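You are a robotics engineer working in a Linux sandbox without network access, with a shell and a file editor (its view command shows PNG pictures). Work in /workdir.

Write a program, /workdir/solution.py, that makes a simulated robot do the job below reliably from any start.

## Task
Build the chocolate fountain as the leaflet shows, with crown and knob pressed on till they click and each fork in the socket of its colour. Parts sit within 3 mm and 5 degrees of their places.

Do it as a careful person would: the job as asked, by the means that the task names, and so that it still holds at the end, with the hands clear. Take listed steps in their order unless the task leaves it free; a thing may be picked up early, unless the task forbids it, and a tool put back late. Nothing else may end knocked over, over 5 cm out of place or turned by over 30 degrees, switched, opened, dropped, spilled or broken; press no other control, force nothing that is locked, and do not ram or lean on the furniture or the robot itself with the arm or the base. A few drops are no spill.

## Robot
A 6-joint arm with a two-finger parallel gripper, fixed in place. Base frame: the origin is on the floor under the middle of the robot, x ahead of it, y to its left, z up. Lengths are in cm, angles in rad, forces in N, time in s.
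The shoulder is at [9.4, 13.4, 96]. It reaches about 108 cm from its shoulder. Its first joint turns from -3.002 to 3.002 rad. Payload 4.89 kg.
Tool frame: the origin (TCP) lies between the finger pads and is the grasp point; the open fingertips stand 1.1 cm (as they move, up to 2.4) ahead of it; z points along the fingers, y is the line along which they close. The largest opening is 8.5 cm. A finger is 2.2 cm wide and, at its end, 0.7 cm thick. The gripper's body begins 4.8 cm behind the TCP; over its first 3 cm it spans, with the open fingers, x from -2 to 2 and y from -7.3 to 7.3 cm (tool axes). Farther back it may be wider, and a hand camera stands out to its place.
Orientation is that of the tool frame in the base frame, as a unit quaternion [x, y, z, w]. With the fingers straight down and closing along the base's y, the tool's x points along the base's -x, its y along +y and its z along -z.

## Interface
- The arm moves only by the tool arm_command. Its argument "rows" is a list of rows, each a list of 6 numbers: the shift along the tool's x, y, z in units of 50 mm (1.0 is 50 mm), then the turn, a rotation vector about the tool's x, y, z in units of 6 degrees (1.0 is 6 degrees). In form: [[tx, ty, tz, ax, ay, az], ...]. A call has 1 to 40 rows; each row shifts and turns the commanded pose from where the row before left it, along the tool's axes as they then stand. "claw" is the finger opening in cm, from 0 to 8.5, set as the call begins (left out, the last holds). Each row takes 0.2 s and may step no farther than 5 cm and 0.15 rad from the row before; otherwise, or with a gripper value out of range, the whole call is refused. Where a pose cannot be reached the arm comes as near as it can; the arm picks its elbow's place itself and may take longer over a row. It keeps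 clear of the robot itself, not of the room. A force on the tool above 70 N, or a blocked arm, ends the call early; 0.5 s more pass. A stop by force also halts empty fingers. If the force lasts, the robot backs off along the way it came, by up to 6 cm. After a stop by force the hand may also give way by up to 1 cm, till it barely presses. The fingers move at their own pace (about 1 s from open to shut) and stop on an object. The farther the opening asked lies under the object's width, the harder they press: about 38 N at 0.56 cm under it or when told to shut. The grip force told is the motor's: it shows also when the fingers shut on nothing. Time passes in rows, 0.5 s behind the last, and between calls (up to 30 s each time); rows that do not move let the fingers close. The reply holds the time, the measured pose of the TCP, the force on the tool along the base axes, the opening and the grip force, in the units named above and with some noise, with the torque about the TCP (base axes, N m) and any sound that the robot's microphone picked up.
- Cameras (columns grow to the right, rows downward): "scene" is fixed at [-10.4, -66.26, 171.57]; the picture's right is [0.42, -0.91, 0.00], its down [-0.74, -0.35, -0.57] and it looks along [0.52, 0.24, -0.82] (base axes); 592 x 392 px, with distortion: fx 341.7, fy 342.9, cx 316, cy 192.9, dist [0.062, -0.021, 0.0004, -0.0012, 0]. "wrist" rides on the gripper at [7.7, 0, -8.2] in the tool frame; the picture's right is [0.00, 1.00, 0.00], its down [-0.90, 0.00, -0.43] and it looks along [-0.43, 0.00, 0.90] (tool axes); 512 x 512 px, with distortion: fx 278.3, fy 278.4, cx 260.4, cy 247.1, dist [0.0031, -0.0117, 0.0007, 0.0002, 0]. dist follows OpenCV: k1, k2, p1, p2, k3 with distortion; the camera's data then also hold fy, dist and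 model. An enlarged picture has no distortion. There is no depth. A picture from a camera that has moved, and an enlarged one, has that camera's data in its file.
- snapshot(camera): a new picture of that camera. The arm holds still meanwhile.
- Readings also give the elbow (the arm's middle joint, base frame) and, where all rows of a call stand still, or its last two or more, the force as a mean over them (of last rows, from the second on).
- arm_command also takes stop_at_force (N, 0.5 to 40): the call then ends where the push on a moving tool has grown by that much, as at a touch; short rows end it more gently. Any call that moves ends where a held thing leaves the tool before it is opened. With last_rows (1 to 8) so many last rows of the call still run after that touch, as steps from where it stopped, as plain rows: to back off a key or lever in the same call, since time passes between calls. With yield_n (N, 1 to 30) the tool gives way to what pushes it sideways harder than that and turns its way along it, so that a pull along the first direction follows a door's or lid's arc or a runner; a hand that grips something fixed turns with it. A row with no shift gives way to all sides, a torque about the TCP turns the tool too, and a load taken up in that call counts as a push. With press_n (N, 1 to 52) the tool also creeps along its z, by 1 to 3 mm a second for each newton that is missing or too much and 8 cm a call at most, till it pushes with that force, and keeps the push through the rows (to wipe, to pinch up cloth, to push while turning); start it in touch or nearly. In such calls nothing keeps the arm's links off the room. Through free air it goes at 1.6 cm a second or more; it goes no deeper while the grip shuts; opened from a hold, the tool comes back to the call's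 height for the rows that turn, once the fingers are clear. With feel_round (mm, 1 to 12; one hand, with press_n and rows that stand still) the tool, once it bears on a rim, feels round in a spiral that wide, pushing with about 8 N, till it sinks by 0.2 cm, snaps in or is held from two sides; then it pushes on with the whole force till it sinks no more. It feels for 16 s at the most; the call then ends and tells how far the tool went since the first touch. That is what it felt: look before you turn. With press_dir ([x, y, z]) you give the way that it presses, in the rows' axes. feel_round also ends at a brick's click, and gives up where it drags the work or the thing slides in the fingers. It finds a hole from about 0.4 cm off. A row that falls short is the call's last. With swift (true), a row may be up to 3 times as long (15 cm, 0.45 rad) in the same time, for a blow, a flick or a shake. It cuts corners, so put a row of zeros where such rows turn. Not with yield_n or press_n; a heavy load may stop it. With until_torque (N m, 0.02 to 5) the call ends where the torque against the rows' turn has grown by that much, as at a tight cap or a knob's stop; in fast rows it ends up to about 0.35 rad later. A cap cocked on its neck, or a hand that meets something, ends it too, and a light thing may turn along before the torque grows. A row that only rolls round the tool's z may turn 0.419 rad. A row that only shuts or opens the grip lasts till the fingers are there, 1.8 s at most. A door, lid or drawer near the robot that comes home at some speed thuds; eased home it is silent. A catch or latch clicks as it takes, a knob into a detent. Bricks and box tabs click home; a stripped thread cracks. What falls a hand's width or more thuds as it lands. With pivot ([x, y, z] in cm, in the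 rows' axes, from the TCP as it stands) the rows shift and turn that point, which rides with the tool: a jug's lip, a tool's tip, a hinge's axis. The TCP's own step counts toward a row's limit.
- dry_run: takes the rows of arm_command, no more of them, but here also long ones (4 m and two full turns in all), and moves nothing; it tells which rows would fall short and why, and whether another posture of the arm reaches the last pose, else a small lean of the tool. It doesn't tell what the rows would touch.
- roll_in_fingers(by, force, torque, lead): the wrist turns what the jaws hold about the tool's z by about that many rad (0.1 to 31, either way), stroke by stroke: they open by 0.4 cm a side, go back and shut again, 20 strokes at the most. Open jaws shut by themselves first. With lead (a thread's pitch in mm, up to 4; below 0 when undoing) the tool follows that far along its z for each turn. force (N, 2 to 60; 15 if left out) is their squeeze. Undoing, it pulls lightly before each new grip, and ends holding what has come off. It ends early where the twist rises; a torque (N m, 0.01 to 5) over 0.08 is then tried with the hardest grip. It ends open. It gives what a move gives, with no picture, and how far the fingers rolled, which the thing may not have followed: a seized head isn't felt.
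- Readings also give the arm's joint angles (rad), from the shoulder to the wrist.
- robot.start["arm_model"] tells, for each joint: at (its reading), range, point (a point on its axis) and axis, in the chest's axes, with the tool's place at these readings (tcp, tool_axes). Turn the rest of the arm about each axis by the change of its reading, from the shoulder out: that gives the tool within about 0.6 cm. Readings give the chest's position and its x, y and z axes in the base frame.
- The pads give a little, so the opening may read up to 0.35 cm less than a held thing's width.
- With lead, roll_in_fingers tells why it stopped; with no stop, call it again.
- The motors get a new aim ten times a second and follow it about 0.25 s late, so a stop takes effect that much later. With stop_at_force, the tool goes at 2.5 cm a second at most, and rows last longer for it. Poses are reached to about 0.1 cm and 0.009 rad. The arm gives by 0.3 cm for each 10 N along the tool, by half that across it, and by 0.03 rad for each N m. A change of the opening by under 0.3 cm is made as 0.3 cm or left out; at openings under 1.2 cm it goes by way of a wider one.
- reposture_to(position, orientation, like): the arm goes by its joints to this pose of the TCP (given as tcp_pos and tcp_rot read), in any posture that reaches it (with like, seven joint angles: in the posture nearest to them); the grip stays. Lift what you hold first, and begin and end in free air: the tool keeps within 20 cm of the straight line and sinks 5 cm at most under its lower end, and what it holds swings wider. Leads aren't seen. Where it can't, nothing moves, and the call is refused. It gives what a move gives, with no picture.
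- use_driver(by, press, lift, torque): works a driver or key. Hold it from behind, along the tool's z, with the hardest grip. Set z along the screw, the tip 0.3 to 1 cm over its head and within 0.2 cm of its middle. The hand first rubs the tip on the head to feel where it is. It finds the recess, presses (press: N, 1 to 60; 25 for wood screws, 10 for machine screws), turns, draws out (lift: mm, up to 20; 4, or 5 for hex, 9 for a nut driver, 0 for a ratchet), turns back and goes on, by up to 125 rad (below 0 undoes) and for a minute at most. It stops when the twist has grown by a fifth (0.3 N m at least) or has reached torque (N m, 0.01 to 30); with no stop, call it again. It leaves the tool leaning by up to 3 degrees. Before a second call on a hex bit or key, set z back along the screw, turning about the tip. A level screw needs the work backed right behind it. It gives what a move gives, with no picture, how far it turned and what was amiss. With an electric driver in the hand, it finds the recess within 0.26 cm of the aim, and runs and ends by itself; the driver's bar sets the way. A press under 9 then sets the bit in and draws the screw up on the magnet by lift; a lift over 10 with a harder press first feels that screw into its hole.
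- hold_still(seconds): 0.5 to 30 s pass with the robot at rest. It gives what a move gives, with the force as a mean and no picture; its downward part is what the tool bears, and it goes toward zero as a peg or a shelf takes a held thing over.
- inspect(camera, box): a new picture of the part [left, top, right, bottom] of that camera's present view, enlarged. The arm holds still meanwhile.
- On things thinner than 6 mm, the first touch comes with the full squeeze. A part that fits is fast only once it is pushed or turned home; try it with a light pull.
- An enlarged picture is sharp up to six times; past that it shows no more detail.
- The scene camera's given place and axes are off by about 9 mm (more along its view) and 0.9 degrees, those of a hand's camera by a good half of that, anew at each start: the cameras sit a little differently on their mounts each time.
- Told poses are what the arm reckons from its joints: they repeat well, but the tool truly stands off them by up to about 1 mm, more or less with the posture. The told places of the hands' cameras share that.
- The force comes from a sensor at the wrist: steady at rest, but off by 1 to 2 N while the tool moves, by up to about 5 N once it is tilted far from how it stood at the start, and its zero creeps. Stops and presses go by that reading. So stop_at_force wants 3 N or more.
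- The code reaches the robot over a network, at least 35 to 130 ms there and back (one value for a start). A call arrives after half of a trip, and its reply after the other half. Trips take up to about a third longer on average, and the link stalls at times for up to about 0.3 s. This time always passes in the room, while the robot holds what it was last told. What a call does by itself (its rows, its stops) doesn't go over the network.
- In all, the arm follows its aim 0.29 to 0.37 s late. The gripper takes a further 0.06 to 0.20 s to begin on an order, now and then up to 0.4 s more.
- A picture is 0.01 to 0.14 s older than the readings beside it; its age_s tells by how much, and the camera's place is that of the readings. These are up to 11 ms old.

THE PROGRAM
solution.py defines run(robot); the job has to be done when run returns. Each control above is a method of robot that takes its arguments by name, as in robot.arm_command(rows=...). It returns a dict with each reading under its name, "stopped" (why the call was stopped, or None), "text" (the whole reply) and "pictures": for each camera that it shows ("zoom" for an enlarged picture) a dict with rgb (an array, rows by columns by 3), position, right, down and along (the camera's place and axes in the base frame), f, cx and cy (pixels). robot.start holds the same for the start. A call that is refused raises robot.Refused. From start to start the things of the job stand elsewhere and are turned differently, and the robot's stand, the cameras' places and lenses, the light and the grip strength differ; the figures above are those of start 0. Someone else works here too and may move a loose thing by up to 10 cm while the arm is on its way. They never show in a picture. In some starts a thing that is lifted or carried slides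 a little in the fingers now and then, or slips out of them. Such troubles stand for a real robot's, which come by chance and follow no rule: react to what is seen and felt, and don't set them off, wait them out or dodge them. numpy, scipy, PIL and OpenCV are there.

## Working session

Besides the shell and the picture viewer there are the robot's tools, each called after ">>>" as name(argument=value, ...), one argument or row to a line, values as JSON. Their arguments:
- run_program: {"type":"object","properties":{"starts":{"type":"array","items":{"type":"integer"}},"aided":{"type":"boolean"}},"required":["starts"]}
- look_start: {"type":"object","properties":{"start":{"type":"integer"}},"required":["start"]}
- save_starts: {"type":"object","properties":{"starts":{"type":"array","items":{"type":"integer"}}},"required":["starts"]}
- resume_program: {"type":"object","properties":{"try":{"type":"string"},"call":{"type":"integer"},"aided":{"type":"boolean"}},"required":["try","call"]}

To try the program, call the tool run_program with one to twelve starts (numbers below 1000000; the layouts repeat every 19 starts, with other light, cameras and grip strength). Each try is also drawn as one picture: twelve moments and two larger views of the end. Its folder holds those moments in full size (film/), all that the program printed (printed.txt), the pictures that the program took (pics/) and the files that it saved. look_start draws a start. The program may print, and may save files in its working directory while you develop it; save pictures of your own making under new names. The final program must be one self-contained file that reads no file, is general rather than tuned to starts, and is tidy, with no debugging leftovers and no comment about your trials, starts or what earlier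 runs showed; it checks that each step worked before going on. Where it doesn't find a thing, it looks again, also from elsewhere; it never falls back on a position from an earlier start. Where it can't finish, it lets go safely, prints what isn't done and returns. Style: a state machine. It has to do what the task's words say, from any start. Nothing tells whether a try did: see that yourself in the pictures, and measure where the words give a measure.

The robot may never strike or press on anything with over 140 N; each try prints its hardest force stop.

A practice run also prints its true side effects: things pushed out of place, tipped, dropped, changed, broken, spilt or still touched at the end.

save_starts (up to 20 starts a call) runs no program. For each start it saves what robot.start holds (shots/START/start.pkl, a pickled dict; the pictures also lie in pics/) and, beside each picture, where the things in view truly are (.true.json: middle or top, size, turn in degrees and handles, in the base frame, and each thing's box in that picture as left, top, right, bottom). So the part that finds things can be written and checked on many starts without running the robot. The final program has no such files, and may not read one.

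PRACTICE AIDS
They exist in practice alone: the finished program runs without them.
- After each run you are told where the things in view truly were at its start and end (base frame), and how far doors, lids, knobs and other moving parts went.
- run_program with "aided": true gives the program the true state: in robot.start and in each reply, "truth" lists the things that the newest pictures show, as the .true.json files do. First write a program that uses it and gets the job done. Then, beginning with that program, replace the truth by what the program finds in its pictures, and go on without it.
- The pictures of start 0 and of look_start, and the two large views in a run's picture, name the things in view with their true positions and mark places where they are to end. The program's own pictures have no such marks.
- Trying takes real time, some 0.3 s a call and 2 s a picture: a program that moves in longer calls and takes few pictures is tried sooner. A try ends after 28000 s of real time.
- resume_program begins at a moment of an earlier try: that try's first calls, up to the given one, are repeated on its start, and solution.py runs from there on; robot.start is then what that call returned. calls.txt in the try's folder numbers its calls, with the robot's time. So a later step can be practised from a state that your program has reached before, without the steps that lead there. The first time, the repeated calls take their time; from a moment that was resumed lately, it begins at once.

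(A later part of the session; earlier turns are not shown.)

```bash
cd /workdir; cat src/g_job.py; cat /tmp/d2.py; cat work/rig.py
```

```text
# ---------------------------------------------------------------- the job

class State(Enum):
    SURVEY = auto()     # picture the whole table
    CALIBRATE = auto()  # find the base, and correct the camera's mount on it
    MAP = auto()        # find the loose parts
    CHOOSE = auto()     # pick the leaflet's next step
    APPROACH = auto()   # look at the part from close by
    GRASP = auto()
    SET_DOWN = auto()   # put a fallen part into a pose from which it can be fitted
    CARRY = auto()
    ALIGN = auto()      # measure the part in the fingers, and the base under it
    FIT = auto()
    PRESS = auto()
    VERIFY = auto()
    RECOVER = auto()    # get clear after a trouble
    SEARCH = auto()     # look round for a part that isn't where it should be
    EXAMINE = auto()    # see how a part has come to rest
    PUT_BACK = auto()
    INSPECT = auto()    # look over the finished fountain
    PARK = auto()
    DONE = auto()


class Job:
    MOST_TROUBLES = 12  # for each part
    MOST_PRESSES = 3    # without a click
    MOST_SURVEYS = 3    # in a row that miss what is needed
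    HINTED = 0.4        # the least support of a match that is worth a closer look when a part is lost
    GLIMPSED = 0.48     # the same when it has not been touched
    SEEN = 0.55         # the least support of a match that is believed

    def __init__(self, robot):
        self.robot, self.arm, self.scene = robot, Arm(robot), Scene()
        self.camera = Camera(robot, self.arm)
        self.pictures, self.vain_surveys = [], 0
        self.part = self.plan = None
        self.held = None  # the part's pose in the tool frame while the fingers have it
        self.failed_grasps, self.clicked, self.askew = [], set(), []
        self.troubles, self.presses, self.refits = Counter(), Counter(), 0

    def run(self):
        state = State.SURVEY
        while state is not State.DONE:
            try:
                state = getattr(self, state.name.lower())()
            except (Trouble, self.robot.Refused) as trouble:
                print(f"{self.part.name if self.part else 'table'}, {state.name.lower()}: {trouble}")
                self.troubles[self.part] += 1
                beyond_help = state is State.PARK or self.troubles[self.part] > self.MOST_TROUBLES + 3
                state = State.DONE if beyond_help else State.RECOVER
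        missing = [part.name for part in LEAFLET_ORDER if part not in self.scene.fitted or part in self.askew
                   or part.press_width and part not in self.clicked]
        print(f"Not done: {', '.join(missing)}." if missing else "The fountain is built.")

    # ------------------------------------------------------------ helpers

    def carried_balls(self, opening, held):
        balls = hand_balls(opening)
        return balls if held is None else np.vstack([balls, carry_balls(held[None], self.part.balls)[0]])

    def room(self):
        if self.scene.base is None:
            return Room([(*WORKPLACE[0], WORKPLACE[1], TABLE + 27)], [])
        return self.scene.room(None if self.held is None else self.part)

    def route_to(self, goal):
        return self.room().route(self.arm.aim, goal, self.carried_balls(self.arm.width, self.held))

    def go(self, goal):
        self.arm.travel(self.route_to(goal))

    def look_round(self, tools, take):
        """A picture from each of the poses that the arm can get to."""
        if self.arm.opening < OPEN - 0.1:
            self.arm.set_fingers(OPEN)
        pictures = []
        for tool in tools:
            path = self.route_to(tool)
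            if path is not None and self.arm.reaches(path):
                self.arm.travel(path)
                pictures.append(take())
        if not pictures:
            raise Trouble("there is no place to look from")
        return pictures

    def look_at_part(self, reach):
        """The loose part's pose, measured from where the hand is."""
        part, believed = self.part, self.scene.loose[self.part]
        picture = self.camera.close(part.hull(believed), reach + 0.5)
        match = fit_resting([picture], part, believed, reach, self.scene.bodies(part))
        if match.support < self.SEEN:
            raise Trouble("it is not where it was seen")
        return face_window(picture, match.at) if part is COLUMN else match.at

    def grasp_pose(self):
        return self.scene.loose[self.part] @ inverse(self.plan.held)

    def over(self, seat, held, margin):
        """The tool's pose that holds the part that far over where it begins to slide on."""
        return shifted(seat, UP * (self.part.entry + margin)) @ inverse(held)

    def carrying(self, end, held, opening):
        """The tool's goal over that end, and its load. Both leave room for a tall part to slide in the fingers."""
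        slid = held @ self.part.slide
        load = np.vstack([self.carried_balls(opening, at) for at in (held, slid)])
        return self.over(end, slid, 3), np.unique(load, axis=0)

    def make_plan(self):
        """Chooses the cheapest grasp with which the robot can run the whole way to the part's end."""
        room, at = self.scene.room(self.part), self.scene.loose[self.part]
        for plan in plans_for(self.scene, self.part, self.failed_grasps):
            grasp, (goal, load) = at @ inverse(plan.held), self.carrying(plan.end, plan.held, plan.width)
            there = self.route_to(shifted(grasp, plan.lead_in))
            onwards = room.route(room.clear_above(grasp, load, 3), goal, load)
            if there and onwards and self.arm.reaches([*there, grasp, *onwards, plan.end @ inverse(plan.held)]):
                self.plan = plan
                return
        raise Trouble("there is no way to take it")

    def grips(self):
        return self.held is not None and self.arm.width > max(self.plan.width - 0.8, 0.12)

    def check_grip(self):
        if not self.grips():
            raise Trouble("the fingers have lost it")

    def lift_clear(self, least=3.0):
        above = self.room().clear_above(self.arm.aim, self.carried_balls(self.arm.width, self.held), least)
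        self.arm.travel(straight(self.arm.aim, above, 1.2))

    def lower(self, goal):
        """Feels the held part down to the tool's goal, circling where it meets a rim; returns whether it got there."""
        arm, overshoot = self.arm, 0.0 if self.part.let_go else 0.3
        near_enough = goal[2, 3] + np.clip(self.part.entry / 4, 0.32, 0.7)
        for _ in range(3):
            below = pose((*arm.aim[:2, 3], goal[2, 3] - overshoot), goal[:3, :3])
            if not arm.feel(below, 5, 0.25) or arm.tool[2, 3] < near_enough:
                return True
            self.check_grip()
            arm.feel_round()
            if arm.tool[2, 3] < near_enough:
                return True
        return False

    def release(self):
        self.held = None
        self.arm.set_fingers(opening_for(self.arm.width))
        self.arm.rise(self.part.height - self.part.grip + 2)

    def fit_seated(self, pictures, part):
        return fit_seated(pictures, part, self.scene.seat(part), self.scene.bodies(part))

    def is_seated(self, part, match):
        off = distance(part.middle(match.at), part.middle(self.scene.seat(part)))
        return match.support >= self.SEEN and off < 0.5 and slant(match.at) < 0.08

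    def needs_pressing(self):
        return self.part.press_width and self.part not in self.clicked and self.presses[self.part] < self.MOST_PRESSES

    def note_fitted(self):
        self.scene.loose.pop(self.part, None)
        self.scene.fitted[self.part] = inverse(self.scene.base) @ self.scene.seat(self.part)
        return State.CHOOSE

    # ------------------------------------------------------------ states

    def survey(self):
        if self.vain_surveys >= self.MOST_SURVEYS:
            print(f"The {self.part.name if self.part else 'base'} is nowhere to be seen.")
            return State.PARK
        self.lift_clear()
        self.pictures = self.look_round(survey_poses(self.vain_surveys), self.camera.wide)
        self.vain_surveys += 1
        return State.MAP if self.scene.sockets else State.CALIBRATE

    def calibrate(self):
        scene = self.scene
        sightings = [(picture, spot_base(picture)) for picture in self.pictures]
        sightings = [(picture, match) for picture, match in sightings if match.support > 0.62 and match.points > 500]
        if not sightings:
            return State.SURVEY
        best = max((match for _, match in sightings), key=lambda match: match.support * match.points).at
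        scene.base = upright((*best[:2, 3], TABLE), bearing(best[:3, 0]))
        scene.survey_furniture(self.pictures)
        rim = apply(scene.base, circle(11, 0, 12) + BASE_MIDDLE)
        pictures = self.look_round(viewpoints(scene.room(), rim.mean(0), 34, 4), lambda: self.camera.close(rim, 2))
        close = [(picture, sight_base(picture, scene.base, 2.4)) for picture in pictures]
        close = [(picture, match) for picture, match in close if match.support > 0.65]
        if len(close) < 2:
            return State.SURVEY
        scene.base = calibrate(self.camera, sightings + close, scene.base)
        scene.sockets = match_sockets([picture for picture, _ in close], scene.base)
        scene.survey_furniture(self.pictures)
        return State.MAP

    def map(self):
        view, self.pictures = self.scene.top_view(self.pictures, *WORKPLACE), []
        for part in SEARCH_ORDER:
            if part not in self.scene.fitted:
                match = self.scene.find(view, part, 0.85 if self.troubles[part] else self.GLIMPSED)
                if match.support >= (self.HINTED if self.troubles[part] or self.vain_surveys > 1 else self.GLIMPSED):
                    self.scene.put(part, match.at)
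        return State.CHOOSE

    def choose(self):
        to_do = [part for part in LEAFLET_ORDER if part not in self.scene.fitted]
        if not to_do:
            return State.INSPECT
        self.part = to_do[0]
        unseen = [part for part in to_do if part not in self.scene.loose]
        # A tall part that has not been seen could be knocked over.
        if self.part in unseen or {AUGER, COLUMN} & set(unseen):
            return State.SURVEY
        self.vain_surveys = 0
        laid_out = abs(slant(self.scene.loose[self.part]) - slant(ways_laid_out(self.part)[0])) < 1e-3
        return State.APPROACH if laid_out and not self.troubles[self.part] else State.EXAMINE

    def approach(self):
        self.make_plan()
        hovers = [shifted(self.grasp_pose(), self.plan.lead_in + UP * height) for height in (5, 3, 1)]
        hover = next(tool for tool in hovers if solve_arm([tool])[0][0] > 0)
        self.go(hover)
        self.arm.set_fingers(max(opening_for(self.plan.width), 6.0))
        self.scene.put(self.part, self.look_at_part(1.0))
        return State.GRASP

    def grasp(self):
        arm, part = self.arm, self.part
        self.make_plan()
        width, lead_in = self.plan.width, self.plan.lead_in
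        arm.set_fingers(opening_for(width))
        self.go(shifted(self.grasp_pose(), lead_in))
        planned, seen = self.scene.loose[part], self.look_at_part(0.6)
        # The planned spin about its axis is kept: another would swing the hand round the part.
        self.scene.put(part, spun(seen, turn_between(seen, planned)[2]))
        if distance(part.middle(seen), part.middle(planned)) > 0.3:
            raise Trouble("it is moving")
        goal = self.grasp_pose()
        arm.settle(shifted(goal, lead_in))
        self.failed_grasps.append(goal)
        if arm.feel(goal, 5, 0.5) and arm.tool[2, 3] > goal[2, 3] + 0.3:
            raise Trouble("the fingers meet something on their way down")
        arm.set_fingers(0)
        if not max(width - 0.5, 0.12) < arm.width < width + (0.7 if part is COLUMN else 0.4):
            raise Trouble("the fingers have not closed on it")
        self.failed_grasps.pop()
        self.held, self.refits = inverse(arm.tool) @ self.scene.loose[part], 0
        if not self.plan.fits:
            return State.SET_DOWN
        if not part.grip_radius:
            self.held[1, 3] -= apply(self.held, UP * part.grip)[1]
        return State.CARRY

    def set_down(self):
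        arm, goal = self.arm, self.plan.end @ inverse(self.held)
        self.lift_clear()
        self.go(shifted(goal, UP * 2))
        arm.feel(goal, 5, 0.5)
        self.check_grip()
        self.scene.loose[self.part], self.held = self.plan.end, None
        arm.set_fingers(opening_for(arm.width + 1))
        arm.travel(straight(arm.aim, arm.aim @ pose(-UP * 8), 0.6))
        arm.wait(1.5)
        self.troubles[self.part] += 1
        return State.PARK if self.troubles[self.part] >= self.MOST_TROUBLES else State.SEARCH

    def carry(self):
        self.lift_clear(5.5)
        goal, load = self.carrying(self.plan.end, self.held, self.arm.width)
        self.arm.travel(self.room().low_route(self.arm.aim, goal, load))
        return State.ALIGN

    def align(self):
        arm, part = self.arm, self.part
        self.check_grip()
        self.follow_base()
        for _ in range(3):
            expected = arm.tool @ self.held
            picture = self.camera.close(part.hull(expected), 1.0 + 0.15 * part.height)
            match = fit_held(picture, part, expected)
            if match.support < self.SEEN:
                raise Trouble("it can't be made out in the fingers")
            self.held = inverse(arm.tool) @ match.at
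            self.choose_turn()
            goal = self.over(self.plan.end, self.held, 0.8)
            if distance(match.at[:3, 3], expected[:3, 3]) < 0.5 and slant(match.at) < 0.03:
                break
            self.go(shifted(goal, UP))
        self.go(shifted(goal, UP * 0.5))
        arm.settle(goal)
        return State.FIT

    def follow_base(self):
        """Checks that the base still stands where it did, and corrects its pose if it has been moved."""
        scene, picture = self.scene, self.camera.wide()
        others = [*scene.bodies(self.part)[1:], (self.part.shapes, self.arm.tool @ self.held)]
        slack, seat = [0.3, 0.3, 0, 0, 0, 0.03], scene.seat(self.part)
        match = refine([picture], BASE, scene.base, scene.base, slack, others)
        if match.support < 0.45 and match.points > 150:
            ranges = {0: span(10, 0.25), 1: span(10, 0.25), 5: span(0.4, 0.04)}
            match = locate([picture], BASE, scene.base, scene.base, ranges, slack, others)
        change = match.at @ inverse(scene.base)
        if match.support > 0.6 and match.points > 150 and distance((change @ seat)[:3, 3], seat[:3, 3]) > 0.25:
            scene.base, self.plan.end = match.at, change @ self.plan.end

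    def choose_turn(self):
        """Keeps the planned turn of the seat if the hand still gets there, else takes the next best."""
        part, room, planned = self.part, self.room(), self.plan.end
        seats = [seat for _, seat in seat_turns(room, part, self.scene.seat(part), self.held)]
        seats.sort(key=lambda seat: not np.allclose(seat, planned, atol=0.01))
        for seat in [*seats[:8], planned]:
            path = self.route_to(self.over(seat, self.held, 1.5))
            if path and self.arm.reaches([*path, seat @ inverse(self.held)]):
                self.plan.end = seat
                return
        raise Trouble("the hand can't get to the seat with it")

    def fit(self):
        self.arm.sounds.clear()
        self.clicked.discard(self.part)
        goal = shifted(self.plan.end, UP * self.part.let_go) @ inverse(self.held)
        if not self.lower(goal):
            raise Trouble("it does not go down onto its seat")
        self.check_grip()
        self.scene.loose[self.part] = self.plan.end
        self.release()
        return State.PRESS if self.part.press_width else State.VERIFY

    def press(self):
        arm, part = self.arm, self.part
        top = apply(self.scene.seat(part), UP * part.height)
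        rotations = [attitude(heading, tilt) for tilt in (0, 0.15) for heading in HEADINGS]
        tools = [pose(top - rotation[:, 2] * tip_reach(part.press_width), rotation) for rotation in rotations]
        leans = np.array([1 + tool[2, 2] for tool in tools])
        rolls = np.abs(solve_arm(tools)[1][:, 5] - solve_arm([arm.aim])[1][0, 5])
        tool = tools[np.argmin(self.scene.room(part).crowding(tools, part.press_width, 3) + 200 * leans + rolls)]
        arm.set_fingers(part.press_width)
        self.go(shifted(tool, UP * 2))
        arm.settle(shifted(tool, UP * 1.2))
        for force in (6, 12, 18, 26, 34):
            if "snap" not in arm.sounds:
                arm.feel(shifted(tool, -UP * 1.2), force, 0.06)
        self.presses[part] += 1
        if "snap" in arm.sounds:
            self.clicked.add(part)
        arm.travel(straight(arm.aim, shifted(tool, UP * 4), 1.5))
        if self.needs_pressing():
            raise Trouble("it has not clicked")
        arm.set_fingers(opening_for(part.width))
        return State.VERIFY

    def verify(self):
        part, seat = self.part, self.scene.seat(self.part)
        self.arm.wait(1.0)
        if not self.is_seated(part, self.fit_seated([self.camera.close(part.hull(seat), 1.0)], part)):
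            raise Trouble("it is not seen on its seat")
        return self.note_fitted()

    def recover(self):
        arm, part, give_up = self.arm, self.part, self.troubles[self.part] >= self.MOST_TROUBLES
        arm.wait(1.5)
        if self.grips():
            self.refits += 1
            spent = give_up or self.refits > 2 or not self.plan.fits
            return State.PUT_BACK if spent else State.CARRY
        if self.held is not None:
            self.scene.loose[part], self.held = upright((*part.middle(arm.tool @ self.held)[:2], TABLE)), None
        if part is None:
            return State.PARK if give_up else State.SURVEY
        if arm.opening < opening_for(arm.width):
            arm.set_fingers(opening_for(arm.width))
        self.lift_clear()
        return State.PARK if give_up else State.SEARCH if part in self.scene.loose else State.SURVEY

    def search(self):
        part, scene, seat = self.part, self.scene, self.scene.seat(self.part)
        last_seen = part.middle(scene.loose[part])
        pictures = self.look_round(viewpoints(scene.room(), last_seen, 38, 3), self.camera.wide)
        del scene.loose[part]
        match = scene.find(scene.top_view(pictures, last_seen, 24), part, 0.85)
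        if distance(last_seen[:2], seat[:2, 3]) < 8:
            seated, stuck = self.fit_seated(pictures, part), fit_stuck(pictures, part, seat, scene.bodies(part))
            match = stuck if stuck.support > match.support else match
            rivalled = match.support > seated.support + 0.05 and match.points > seated.points / 2
            if self.is_seated(part, seated) and not rivalled:
                scene.loose[part] = seated.at
                return State.PRESS if self.needs_pressing() else self.note_fitted()
        if match.support < self.HINTED:
            return State.SURVEY
        scene.put(part, match.at)
        return State.EXAMINE

    def examine(self):
        part, scene = self.part, self.scene
        found = scene.loose[part]
        tools = viewpoints(scene.room(), part.middle(found), 22 + part.height, 4)
        pictures = self.look_round(tools, lambda: self.camera.close(part.hull(found), 1.5 + 0.1 * part.height))
        match = fit_any_way(pictures, part, found, scene.bodies(part))
        middle = part.middle(match.at)
        possible = scene.vacant(middle, part) or distance(middle[:2], scene.seat(part)[:2, 3]) < 3
        if match.support < self.GLIMPSED or not possible:
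            scene.mistaken[part] = part.middle(scene.loose.pop(part))
            raise Trouble("it is not where it was seen")
        scene.put(part, match.at)
        return State.APPROACH

    def put_back(self):
        """Sets the part down where it came from or, with no way there, on whatever is under the hand."""
        arm, goal = self.arm, self.scene.loose[self.part] @ inverse(self.held)
        self.lift_clear()
        path = self.route_to(shifted(goal, UP * 3))
        if path:
            arm.travel(path)
            self.lower(goal)
        else:
            arm.feel(shifted(arm.aim, UP * (TABLE - arm.aim[2, 3])), 5, 0.5)
        self.scene.loose[self.part] = arm.tool @ self.held
        self.release()
        return State.PARK if self.troubles[self.part] >= self.MOST_TROUBLES else State.SEARCH

    def inspect(self):
        """The auger and the column are out of sight by now."""
        scene = self.scene
        hull = np.vstack([part.hull(at) for part, at in scene.places().items()])
        tools = viewpoints(scene.room(), apply(scene.base, (4, 0, 10)), 36, 3)
        pictures = self.look_round(tools, lambda: self.camera.close(hull, 1))
        matches = {part: self.fit_seated(pictures, part) for part in LEAFLET_ORDER if part not in (AUGER, COLUMN)}
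        self.askew = [part for part, match in matches.items() if match.points > 100 and not self.is_seated(part, match)]
        for part in self.askew:
            if part in (KNOB, CROWN, *FORKS):  # the others lie under parts that are fitted
                self.part, scene.loose[part] = part, scene.base @ scene.fitted.pop(part)
                raise Trouble("it has left its seat")
        return State.PARK

    def park(self):
        self.lift_clear()
        self.look_round(survey_poses(0)[1:2], lambda: None)
        return State.DONE


def run(robot):
    Job(robot).run()
import sys,time; sys.path.insert(0,'work')
from rig import *
np.set_printoptions(precision=2,suppress=True,linewidth=200)
def fit_leaning(pictures,part,base,others):
    ranges,found={0:S.span(1.8,0.3),2:S.span(1.8,0.3),5:S.span(0.26,0.04)},[]
    for frame in (S.spun(base,yaw) for yaw in S.HEADINGS[::3]):
        for lean in S.span(2.8,0.35):
            guess=frame@part.centred((7,0,9.5),S.turn([0,lean,0]))
            found.append(S.locate(pictures,part.shapes,guess,frame,ranges,[0.3,0.3,0.3,0.1,0.1,0.1],others,tries=1))
    found.sort(key=lambda m:-(m.support-0.2)*m.points**0.5)
    return found[:5],[S.fit_fallen(pictures,part,m.at,others) for m in found[:5]]
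cases=[('037_start159','small tier'),('037_start163','small tier'),('037_start145','small tier'),('033_start157','large tier'),('037_start168','small tier'),('037_start162','medium tier'),('037_start167','large tier'),('037_start168','crown')]
for run,name in cases[int(sys.argv[1])::2]:
    r=Run(run); part=PART[name]; sh=r.tagged('search '+name)[:3]; sc=r.scene(sh[0]['n']); sc.loose.pop(part,None)
    ps=[r.picture(o) for o in sh]; t=time.process_time(); a,b=fit_leaning(ps,part,sc.base,sc.bodies(part))
    print(run,name,round(time.process_time()-t))
    for m,n in zip(a,b): print('   %.2f %d'%(m.support,m.points),part.middle(m.at),'-> %.2f %d'%(n.support,n.points),part.middle(n.at),round(np.degrees(S.slant(n.at))),flush=True)
"""offline access to runs of the state machine"""
import pickle,glob,os,json,cv2,numpy as np,types,sys,math
from scipy.spatial.transform import Rotation
S=types.ModuleType('S'); sys.modules['S']=S
exec(compile(''.join(open(f'/workdir/src/{n}.py').read() for n in 'a_head b_shapes b_things c_arm d_vision e_search f_plan g_job'.split()),'S','exec'),S.__dict__)
def pic(f):
    d=json.load(open(f[:-4]+'.json')); d['rgb']=cv2.imread(f)[...,::-1].copy(); return d
def tool(r): return S.pose(r['tcp_pos'],Rotation.from_quat(r['tcp_rot']).as_matrix())
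class Run:
    def __init__(s,run):
        run=s.dir=run if '/' in run else 'runs/'+run
        s.L=pickle.load(open(f'{run}/log.pkl','rb')); s.states=pickle.load(open(f'{run}/states.pkl','rb'))
        fs=sorted((f for f in glob.glob(f'{run}/pics/*.png') if not os.path.basename(f).startswith('000')),key=lambda f:int(os.path.basename(f).split('_')[0]))
        s.shots=[];last=None;truth={}
        for l in s.L:
            if 'tcp_pos' in l: last=l
            truth={**truth,**{t['name']:t for t in l.get('truth',[])}}
            if l['call'] in('snapshot','inspect'): s.shots.append(dict(tag=l['tag'],n=l['n'],reading=last,truth=truth,args=l['args']))
        assert len(s.shots)==len(fs),(len(s.shots),len(fs))
        for o,f in zip(s.shots,fs): o['file']=f
        d=pic(f'{run}/pics/000_wrist.png')
        s.camera=S.Camera(types.SimpleNamespace(start={'pictures':{'wrist':d}}),types.SimpleNamespace(tool=s.states[0]['aim'],width=8.5))
        s.camera.mount=s.states[-1]['mount']
    def told(s): s.camera.mount=s.states[0]['mount']
    def picture(s,o):
        if isinstance(o,int): o=next(x for x in s.shots if x['n']==o)
        return S.Picture(s.camera,pic(o['file']),tool(o['reading']),o['reading']['width'])
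    def tagged(s,tag): return [o for o in s.shots if o['tag'].startswith(tag)]
    def state(s,n): return [x for x in s.states if x['n']<=n][-1]
    def scene(s,n):
        st=s.state(n); sc=S.Scene(); P={p.name:p for p in S.LEAFLET_ORDER}
        sc.base,sc.table,sc.half_table,sc.leaflet,sc.auger_stand=st['base'],st['table'],st['half'],st['leaflet'],st['stand']
        sc.fork_rest=st.get('rest')
        sc.sockets={P[k]:v for k,v in st['sockets'].items()}; sc.loose={P[k]:v for k,v in st['loose'].items()}
        sc.fitted={P[k]:S.inverse(sc.base)@sc.seat(P[k]) for k in st['fitted']}
        return sc
PART={p.name:p for p in S.LEAFLET_ORDER}
def draw(p,shapes,at,others=(),im=None,col=(255,0,255)):
    im=p.rgb.copy() if im is None else im
    pts,_=p.outline(shapes,at,others)
    for u,v in p.project(S.apply(at,pts)): cv2.circle(im,(int(round(u)),int(round(v))),1,col,-1)
    return im
def save(ims,out='/tmp/t.png',cols=4,size=400):
    o=[]
    for im in ims:
        h,w=im.shape[:2]; k=size/max(h,w); c=np.zeros((size,size,3),np.uint8); r=cv2.resize(im,(int(w*k),int(h*k)),interpolation=cv2.INTER_AREA); c[:r.shape[0],:r.shape[1]]=r if r.ndim==3 else r[...,None]; o.append(c)
    cols=min(cols,len(o))
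    while len(o)%cols: o.append(o[0]*0)
    cv2.imwrite(out,np.vstack([np.hstack(o[i:i+cols]) for i in range(0,len(o),cols)])[...,::-1])
def untone(t):
    g=t[...,2]-(t[...,0]+t[...,1])/3
    return np.clip(np.exp(np.dstack([g+t[...,0],g,g+t[...,1]]))-8,0,255).astype(np.uint8)
```

```bash
cd /workdir; cat src/a_head.py src/b_things.py; cat src/dbg.py; cat work/ed.py
```

```text
"""Builds the chocolate fountain in the order of its leaflet.

The hand's camera surveys the table and is calibrated on the fountain's base. Each part is then found by its
outline, taken, measured in the fingers, felt onto its seat and checked. A part that has been moved or has
slipped out of the fingers is looked for and taken again.

Lengths are in cm and angles in rad. A pose is a 4 x 4 matrix in the robot's base frame. A part's frame has
its origin in the middle of its foot and z along its axis.
"""
import math
from collections import Counter
from dataclasses import dataclass
from enum import Enum, auto
from functools import cached_property

import cv2
import numpy as np
from scipy.ndimage import maximum_filter, uniform_filter1d
from scipy.optimize import least_squares, linear_sum_assignment
from scipy.spatial import ConvexHull
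from scipy.spatial.transform import Rotation

TABLE = 74.0
UP = np.array([0.0, 0.0, 1.0])
LYING = math.pi / 2


class Trouble(Exception):
    """A step did not work."""


# ---------------------------------------------------------------- poses

def pose(position=(0, 0, 0), rotation=np.eye(3)):
    matrix = np.eye(4)
    matrix[:3, :3], matrix[:3, 3] = rotation, position
    return matrix


def turn(vector):
    return Rotation.from_rotvec(vector).as_matrix()


def turn_between(start, goal):
    """The rotation vector from one pose to another, in the axes of the first."""
    return Rotation.from_matrix(start[:3, :3].T @ goal[:3, :3]).as_rotvec()


def upright(position, yaw=0.0):
    return pose(position, turn(UP * yaw))


def spun(matrix, yaw):
    return matrix @ upright((0, 0, 0), yaw)


def shifted(matrix, offset):
    return pose(matrix[:3, 3] + offset, matrix[:3, :3])


def inverse(matrix):
    return pose(-matrix[:3, :3].T @ matrix[:3, 3], matrix[:3, :3].T)


def apply(matrix, points):
    return np.asarray(points) @ matrix[:3, :3].T + matrix[:3, 3]


def unit(vectors):
    return vectors / np.maximum(np.linalg.norm(vectors, axis=-1, keepdims=True), 1e-9)


def distance(first, second):
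    return float(np.linalg.norm(np.subtract(first, second)))


def level(heading):
    return np.array([math.cos(heading), math.sin(heading), 0.0])


def bearing(vector):
    return math.atan2(vector[1], vector[0])


def slant(matrix):
    """The angle between a frame's z and the vertical."""
    return math.acos(np.clip(matrix[2, 2], -1, 1))


def lies(matrix):
    return abs(matrix[2, 2]) < 0.55


def upside_down(matrix):
    return matrix[2, 2] <= -0.55


def towards(direction):
    """The least rotation that takes z to that direction."""
    return Rotation.align_vectors(direction, UP)[0].as_matrix()


def attitude(heading, tilt=0.0):
    """The tool's rotation: its camera looks towards heading, and its fingers swing that way by tilt."""
    return Rotation.from_euler("ZY", [heading, -tilt]).as_matrix() @ np.diag([-1.0, 1.0, -1.0])


def span(reach, step):
    count = round(reach / step)
    return np.arange(-count, count + 1) * step


HEADINGS = np.linspace(0, math.tau, 36, endpoint=False)



# ---------------------------------------------------------------- the fountain

# A colour is its tone in the shade, its tone in bright light and their spread (see Picture.tones).
STEEL = (0.06, -0.12, 4.5), (0.06, -0.12, 5.1), (0.09, 0.10, 0.8)
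WHITE = (0.03, -0.10, 5.2), (0.03, -0.10, 5.5), (0.07, 0.10, 0.38)
SHADED_WHITE = (0.06, -0.12, 4.9), (0.0, -0.04, 5.4), (0.08, 0.10, 0.55)
BLACK = (0.05, -0.06, 3.5), (0.05, -0.06, 4.0), (0.10, 0.12, 0.58)
GOLD = (0.31, -0.98, 4.0), (0.24, -0.80, 4.6), (0.14, 0.25, 0.8)
COLOURS = {"blue": ((-0.60, 0.60, 4.1), (-0.19, 0.33, 5.0), (0.18, 0.20, 0.8)),
           "green": ((-0.75, -0.72, 4.0), (-0.28, -0.32, 4.9), (0.18, 0.17, 0.8)),
           "yellow": ((0.26, -1.65, 4.4), (0.03, -0.72, 5.3), (0.11, 0.24, 0.55)),
           "red": ((1.45, -0.20, 3.8), (0.72, -0.05, 4.9), (0.21, 0.17, 0.7))}

# The base's frame lies on the table under the hub, with x towards the knob's pin.
SOCKETS = [(6.4, 8.8), (10.0, 5.2), (10.0, -5.2), (6.4, -8.8)]
PIN = (10.6, 0.0)
PLATE_TOP, HOUSING_TOP = 2.0, 4.5
HOUSING = [Turned((0, 2.05), (6.95, 2.05), (6.95, 3.95), (6.8, 4.25), (6.5, 4.4), (5.8, 4.4), (5.8, 4.45), (0, 4.45)),
           Turned((0, 4.47), (1.26, 4.47), (1.26, 6.77), (1.06, 7.0), (0.57, 7.0), (0.42, 6.8), (0.42, 5.2), (0, 5.2))]
BASE = HOUSING + [Turned((0.45, 2), (0.93, 2), (0.93, 6.0), (0.61, 6.0), (0.45, 5.85), spot=spot) for spot in SOCKETS]
BASE_MIDDLE = (2.7, 0.0, 4.0)
FORK_REST_SIZE = np.array([9.0, 16.0, 1.9])
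AUGER_STAND = Turned((0.5, 0), (2.8, 0), (2.8, 1.8), (0.5, 1.8))


def base_drums(base):
    drums = [(BASE_MIDDLE[:2], 11.0, PLATE_TOP), ((0, 0), 7.0, HOUSING_TOP), ((0, 0), 1.25, 7.0), (PIN, 0.3, 3.0)]
    drums += [(spot, radius, top) for spot in SOCKETS for radius, top in ((2.7, PLATE_TOP), (0.95, 6.0))]
    return [(*apply(base, [*spot, 0])[:2], radius, TABLE + top) for spot, radius, top in drums]


@dataclass(eq=False)
class Part:
    """Heights are those in the part's own frame, except seat."""
    name: str
    shapes: list
    colour: tuple
    core: np.ndarray          # points inside it that show its colour when it stands
    bulk: list                # (radius, bottom, top)
    width: float              # between the fingers
    grip: float               # the height at which it is taken
    seat: float               # the height of its foot over the table in the finished fountain
    entry: float              # how far over its seat it begins to slide on
    grip_radius: float = 0.0  # for a part that is taken by its wall
    let_go: float = 0.0       # how far over its seat the hand has to let it slide on by itself
    press_width: float = 0.0  # for a part that clicks: the opening at which the fingertips bear on its top
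    symmetry: int = 0         # for a part that is not round: how often it repeats in a full turn
    sides: tuple = ()         # the slants at which it can lie on its side
    holds: tuple = ()         # the heights at which it can be taken when it lies, best first

    @property
    def height(self):
        return self.bulk[-1][2]

    @property
    def radius(self):
        return max(radius for radius, _, _ in self.bulk)

    @property
    def may_stand(self):
        return self.bulk[0][0] > 1

    @property
    def may_overturn(self):
        return self.height < 3

    @property
    def slide(self):
        """The pose that it takes, in its own frame, by sliding as far as a tall part may in the fingers."""
        return pose(-UP * (2.5 if self.height > 5 else 0.0))

    @cached_property
    def balls(self):
        balls = []
        for radius, bottom, top in self.bulk:
            size = min(radius, (top - bottom) / 2)
            for z in np.linspace(bottom + size, top - size, math.ceil((top - bottom) / size) - 1):
                ring = circle(radius - size, z, 10) if radius > 1.3 * size else [UP * z]
                balls += [(*centre, size) for centre in ring]
        return np.array(balls)

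    def width_at(self, height):
        return next(2 * radius for radius, _, top in self.bulk if height < top)

    def middle(self, at):
        return apply(at, UP * self.height / 2)

    def centred(self, middle, rotation):
        return pose(middle, rotation) @ pose(-UP * self.height / 2)

    def set_down(self, spot, rotation):
        """Its pose with its middle over the spot and its lowest point at the spot's height."""
        at = self.centred(spot, rotation)
        return shifted(at, UP * (spot[2] - self.hull(at)[:, 2].min()))

    def coloured(self, at):
        """Points that show its colour. The flanks of a lying part mirror the table, so these keep to its axis."""
        return apply(at, np.outer(np.linspace(0.36, 0.96, 12) * self.height, UP) if lies(at) else self.core)

    def hull(self, at):
        return apply(at, np.vstack([circle(radius, z, 12) for radius, *ends in self.bulk for z in ends]))

    def drums(self, at):
        if slant(at) < 0.1:
            return [(*at[:2, 3], radius, at[2, 3] + top) for radius, _, top in self.bulk]
        return [(x, y, radius, z + radius) for x, y, z, radius in carry_balls(at[None], self.balls)[0]]


def tier(size, rim, bore, seat, let_go=0.0):
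    collar = bore + 0.41
    shape = Turned((bore, 1.25), (rim - 0.8, 0.55), (rim - 0.3, 0), (rim, 0), (rim - 0.12, 0.43), (collar, 1.5),
                   (collar, 2.5), (bore, 2.5))
    return Part(f"{size} tier", [shape], STEEL, circle(rim - 0.8, 0.5, 16), [(rim, 0, 1.5), (collar, 1.5, 2.5)],
                width=2 * collar, grip=1.65, seat=seat, entry=17.75 - seat, let_go=let_go)


def fork(colour):
    handle = Turned((0, 3.55), (0.65, 3.55), (0.65, 10.2), (0.58, 10.43), (0.42, 10.57), (0.2, 10.6), (0, 10.6))
    tines = Turned((0, 0), (0.36, 0), (0.36, 2.1), (0.13, 2.2), (0.13, 3.55), (0, 3.55), rings=False)
    return Part(f"{colour} fork", [handle, tines], COLOURS[colour], np.outer(np.arange(3.9, 10.4, 0.4), UP),
                [(0.4, 0, 3.5), (0.65, 3.5, 10.6)],
                width=1.3, grip=7.05, seat=2.4, entry=3.6, sides=(LYING,), holds=(7.05, 8.4, 5.7, 9.5))


KNOB = Part("knob",
            [Turned((0, 1.1), (0.39, 1.1), (0.39, 0.08), (0.47, 0), (1.19, 0), (1.19, 1.58), (1.13, 1.72), (1.0, 1.78),
                    (0, 1.8))],
            BLACK, circle(0.7, 1.0, 10), [(1.2, 0, 1.8)],
            width=2.4, grip=0.5, seat=2.0, entry=1.0, press_width=0.6, sides=(LYING,), holds=(0.9,))
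BASIN = Part("basin",
             [Turned((1.32, 0), (6.1, 0), (7.95, 1.65), (8.0, 3.37), (7.65, 3.37), (7.6, 1.68), (6.0, 0.28),
                     (1.32, 0.28))],
             STEEL, circle(4.0, 0.2, 16), [(8.0, 0, 3.4)], width=0.4, grip=1.85, seat=4.5, entry=2.5, grip_radius=7.82)
FLIGHT = Screw(radius=1.11, bottom=2.3, top=12.5, pitch=1.645, thickness=0.25, phase=12.05)
AUGER = Part("auger",
             [Turned((0, 0), (0.37, 0), (0.37, 1.8), (0.9, 1.8), (0.9, 2.05), (0.44, 2.05), (0.44, 12.65), (0.3, 12.8),
                     (0, 12.8)), FLIGHT],
             SHADED_WHITE, np.outer([3.9, 7.4, 10.4, 12.4], UP), [(0.4, 0, 1.8), (1.1, 1.8, 12.8)],
             width=2.2, grip=7.5, seat=5.2, entry=1.8, symmetry=1, sides=(LYING, LYING + 0.3), holds=(7.5, 10.0, 5.0))
COLUMN = Part("column",
              [Turned((1.32, 0), (2.38, 0), (2.38, 4.55), (2.13, 4.8), (2.13, 7.8), (1.88, 8.03), (1.88, 10.89),
                      (1.62, 11.1), (1.62, 14.15), (1.32, 14.15))],
              STEEL, circle(1.47, 14.0, 10), [(2.38, 0, 4.7), (2.13, 4.7, 7.9), (1.88, 7.9, 11.0), (1.62, 11.0, 14.2)],
              width=3.75, grip=8.5, seat=4.8, entry=13.2, symmetry=3,
              sides=(LYING + 0.08,), holds=(9.5, 6.3, 12.6, 2.3))
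CROWN = Part("crown",
             [Turned((1.7, 0), (2.05, 0), (2.05, 0.7), (2.6, 1.3), (2.6, 2.2), (2.3, 2.2), (2.19, 1.43), (1.34, 1.1),
                     (1.34, 0.75), (1.7, 0.75))],
             GOLD, circle(2.1, 1.2, 12), [(2.6, 0, 2.2)],
             width=5.2, grip=1.0, seat=18.2, entry=0.8, press_width=4.1, sides=(LYING, LYING - 0.4), holds=(1.1,))
TIERS = [tier("large", 5.94, 2.19, 8.55, let_go=2.25), tier("medium", 4.83, 1.94, 11.75),
         tier("small", 3.76, 1.69, 14.75)]
FORKS = [fork(colour) for colour in COLOURS]
LEAFLET_ORDER = [KNOB, BASIN, AUGER, COLUMN, *TIERS, CROWN, *FORKS]
# A small part's outline can be mistaken for a piece of a large one's, so the large ones are searched first.
SEARCH_ORDER = [BASIN, *TIERS, AUGER, COLUMN, CROWN, *FORKS, KNOB]

# ---------------------------------------------------------------- development only
import pickle as _pickle, time as _time, traceback as _tb, builtins as _b
class _Spy:
    def __init__(s,robot):
        s._r=robot; s.start=robot.start; s.Refused=robot.Refused; s.log=[]; s.n=0; s.truth={t['name']:t for t in robot.start.get('truth',[])}; s.t=0; s.tag=''
    def __getattr__(s,name):
        def call(**k):
            s.n+=1; rep=getattr(s._r,name)(**k)
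            s.truth.update({t['name']:t for t in rep.get('truth',[])}); s.t=rep.get('t',s.t)
            s.log.append(dict(n=s.n,call=name,tag=s.tag,args={a:b for a,b in k.items() if a!='rows'},rows=len(k.get('rows',[])),**{a:b for a,b in rep.items() if a not in('pictures',)}))
            if rep.get('stopped') and name!='dry_run': note('    stop',rep['stopped'][:60],np.array(rep['tcp_pos']),np.array(rep['wrist_force']),rep['width'],rep.get('heard',''))
            elif rep.get('heard'): note('    heard',rep['heard'])
            if 'would fall short' in rep: note('    dry',rep['would fall short'][:120])
            return rep
        return call
_file=open('log.txt','w',buffering=1); _states=[]
def note(*a):
    _b.print(f'[{_spy.n} {_spy.t:.0f}s]',*[np.round(x,2).tolist() if isinstance(x,np.ndarray) else round(float(x),2) if isinstance(x,float) else x for x in a],file=_file)
def print(*a):
    note('!!',*a); _b.print(f'[{_spy.n}]',*a)
def _true(part):
    return next((t for n,t in _spy.truth.items() if n.replace('fountain ','').replace('dipping ','').replace('speed ','')==part.name),None)
def _err(part,at):
    t=_true(part)
    return '' if t is None or at is None else f"err {np.round(part.middle(at)-t['centre'],2).tolist()} tilt {t['tilt']}"
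def _wrap_state(name):
    f=getattr(Job,name)
    def g(s):
        _spy.tag=name+' '+(s.part.name if s.part else ''); note(_spy.tag.upper(),'cpu',round(_time.process_time()))
        _states.append(dict(n=_spy.n,state=name,part=s.part and s.part.name,mount=s.camera.mount,base=s.scene.base,held=s.held,loose={p.name:a for p,a in s.scene.loose.items()},fitted=[p.name for p in s.scene.fitted],table=s.scene.table,half=s.scene.half_table,leaflet=s.scene.leaflet,stand=s.scene.auger_stand,rest=s.scene.fork_rest,aim=s.arm.aim,sockets={p.name:a for p,a in s.scene.sockets.items()}))
        return f(s)
    setattr(Job,name,g)
for _s in State:
    if _s is not State.DONE: _wrap_state(_s.name.lower())
def _wrap(owner,name,say):
    f=owner[name] if isinstance(owner,dict) else getattr(owner,name)
    def g(*a,**k):
        r=f(*a,**k); say(r,*a,**k); return r
    owner.__setitem__(name,g) if isinstance(owner,dict) else setattr(owner,name,g)
def _m(label,part,m): note('  ',label,part.name,m.support,m.points,*((part.middle(m.at),round(math.degrees(slant(m.at)),1)) if m.at is not None else ()),_err(part,m.at))
_wrap(globals(),'fit_held',lambda r,p,part,e,*a,**k:(_m('held',part,r),note('     moved',part.middle(r.at)-part.middle(e))))
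_wrap(globals(),'fit_resting',lambda r,ps,part,*a,**k:_m('look',part,r) if _spy.tag.split()[0] in('approach','grasp') else None)
_wrap(globals(),'search',lambda r,v,part,*a,**k:_m('search'+' fallen'*k['fallen'],part,r))
_wrap(Job,'fit_seated',lambda r,s,ps,part:(_m('seated',part,r),note('     off',part.middle(r.at)-part.middle(s.scene.seat(part)))))
_wrap(globals(),'fit_any_way',lambda r,ps,part,*a:_m('examined',part,r))
_wrap(globals(),'fit_stuck',lambda r,ps,part,*a:_m('stuck',part,r))
_wrap(Job,'make_plan',lambda r,s:note('   plan',s.plan.fits,s.plan.cost,'tilt',round(math.degrees(math.pi-slant(s.grasp_pose()))),'roll',solve_arm([s.grasp_pose(),s.plan.end@inverse(s.plan.held)])[1][:,5],'spin',round(math.degrees(turn_between(s.scene.base,s.plan.end)[2]))))
_wrap(Job,'lower',lambda r,s,goal:note('   lowered',r,s.arm.tool[:3,3]-goal[:3,3],s.arm.width))
_wrap(Scene,'survey_furniture',lambda r,s,p:note('   table',s.table[:2,3],s.half_table,s.leaflet[:3,3],'base',s.base[:2,3],math.degrees(bearing(s.base[:3,0]))))
_wrap(globals(),'sight_base',lambda r,*a:note('   base',r.support,r.points))
_wrap(Job,'set_down',lambda r,s:note('   let go at slant',math.degrees(slant(s.plan.end))))
DROP=[]; RESUME=None
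#DROP#
_rng=np.random.default_rng(); _travel=Arm.travel; _carry=Job.carry
def _dropping_carry(s):
    todo=[d for d in DROP if d[0]==s.part.name]
    if not todo: return _carry(s)
    DROP.remove(todo[0]); _,height,tilt=todo[0]; arm=s.arm
    if not height:
        _carry(s); arm.travel(straight(arm.aim,shifted(arm.aim,level(_rng.uniform(0,6.28))*tilt*_rng.uniform(0.6,1.4)),1.5))
        arm.set_fingers(min(8.5,arm.width+2)); arm.wait(0.5); arm.rise(5); arm.set_fingers(0)
        raise Trouble('TEST DROP')
    s.lift_clear(height)
    mid=s.part.middle(arm.aim@s.held)
    az=azimuth(mid)
    for t,ax in [(tilt*k,ax) for k in (1,-1,.5,0) for ax in (arm.aim[:3,1],level(az+1.57),level(az+.8),level(az+2.4),level(az))]:
        goal=pose(mid)@pose(rotation=turn(ax*t))@pose(-mid)@arm.aim
        path=straight(arm.aim,goal,3)
        if solve_arm(path)[0].min()>0 and s.room().arm_gaps(path,hand_balls(arm.width)).min()>0.5 and arm.reaches(path): break
    arm.travel(path); arm.set_fingers(min(8.5,arm.width+2)); arm.wait(0.5); arm.rise(8); arm.set_fingers(0); arm.rise(-3)
    note('   test drop',height,t)
    raise Trouble('TEST DROP')
Job.carry=_dropping_carry
_survey=Job.survey
def _resuming_survey(s):
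    global RESUME
    if not RESUME: return _survey(s)
    (folder,n,name),RESUME=RESUME,None
    st=[x for x in _pickle.load(open(f'/workdir/runs/{folder}/states.pkl','rb')) if x['n']<=n][-1]; sc=s.scene; P={p.name:p for p in LEAFLET_ORDER}
    s.camera.mount=st['mount']
    sc.base,sc.table,sc.half_table,sc.leaflet,sc.auger_stand,sc.fork_rest=st['base'],st['table'],st['half'],st['leaflet'],st['stand'],st.get('rest')
    sc.sockets={P[k]:v for k,v in st['sockets'].items()}; sc.loose={P[k]:v for k,v in st['loose'].items()}
    sc.fitted={P[k]:inverse(sc.base)@sc.seat(P[k]) for k in st['fitted']}
    s.part=P[name]; s.troubles[s.part]=1; s.clicked={p for p in sc.fitted if p.press_width}
    return State.SEARCH
Job.survey=_resuming_survey
_run=run
def run(robot):
    global _spy
    _spy=_Spy(robot)
    try: _run(_spy)
    except BaseException:
        _tb.print_exc(file=_file); raise
    finally:
        _pickle.dump(_spy.log,open('log.pkl','wb')); _pickle.dump(_states,open('states.pkl','wb')); note('cpu',_time.process_time(),'MB',__import__('resource').getrusage(0).ru_maxrss//1024)
def sub(path,old,new):
    s=open(path).read(); assert s.count(old)==1,(path,s.count(old),old[:60]); open(path,'w').write(s.replace(old,new))
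def between(path,a,b,new):
    s=open(path).read(); assert s.count(a)==1,(a,s.count(a)); i=s.index(a); j=s.index(b,i+len(a)) if b else len(s); open(path,'w').write(s[:i]+new+s[j:])
A,B,T,C,D,E,F,G=[f'/workdir/src/{n}.py' for n in 'a_head b_shapes b_things c_arm d_vision e_search f_plan g_job'.split()]
```

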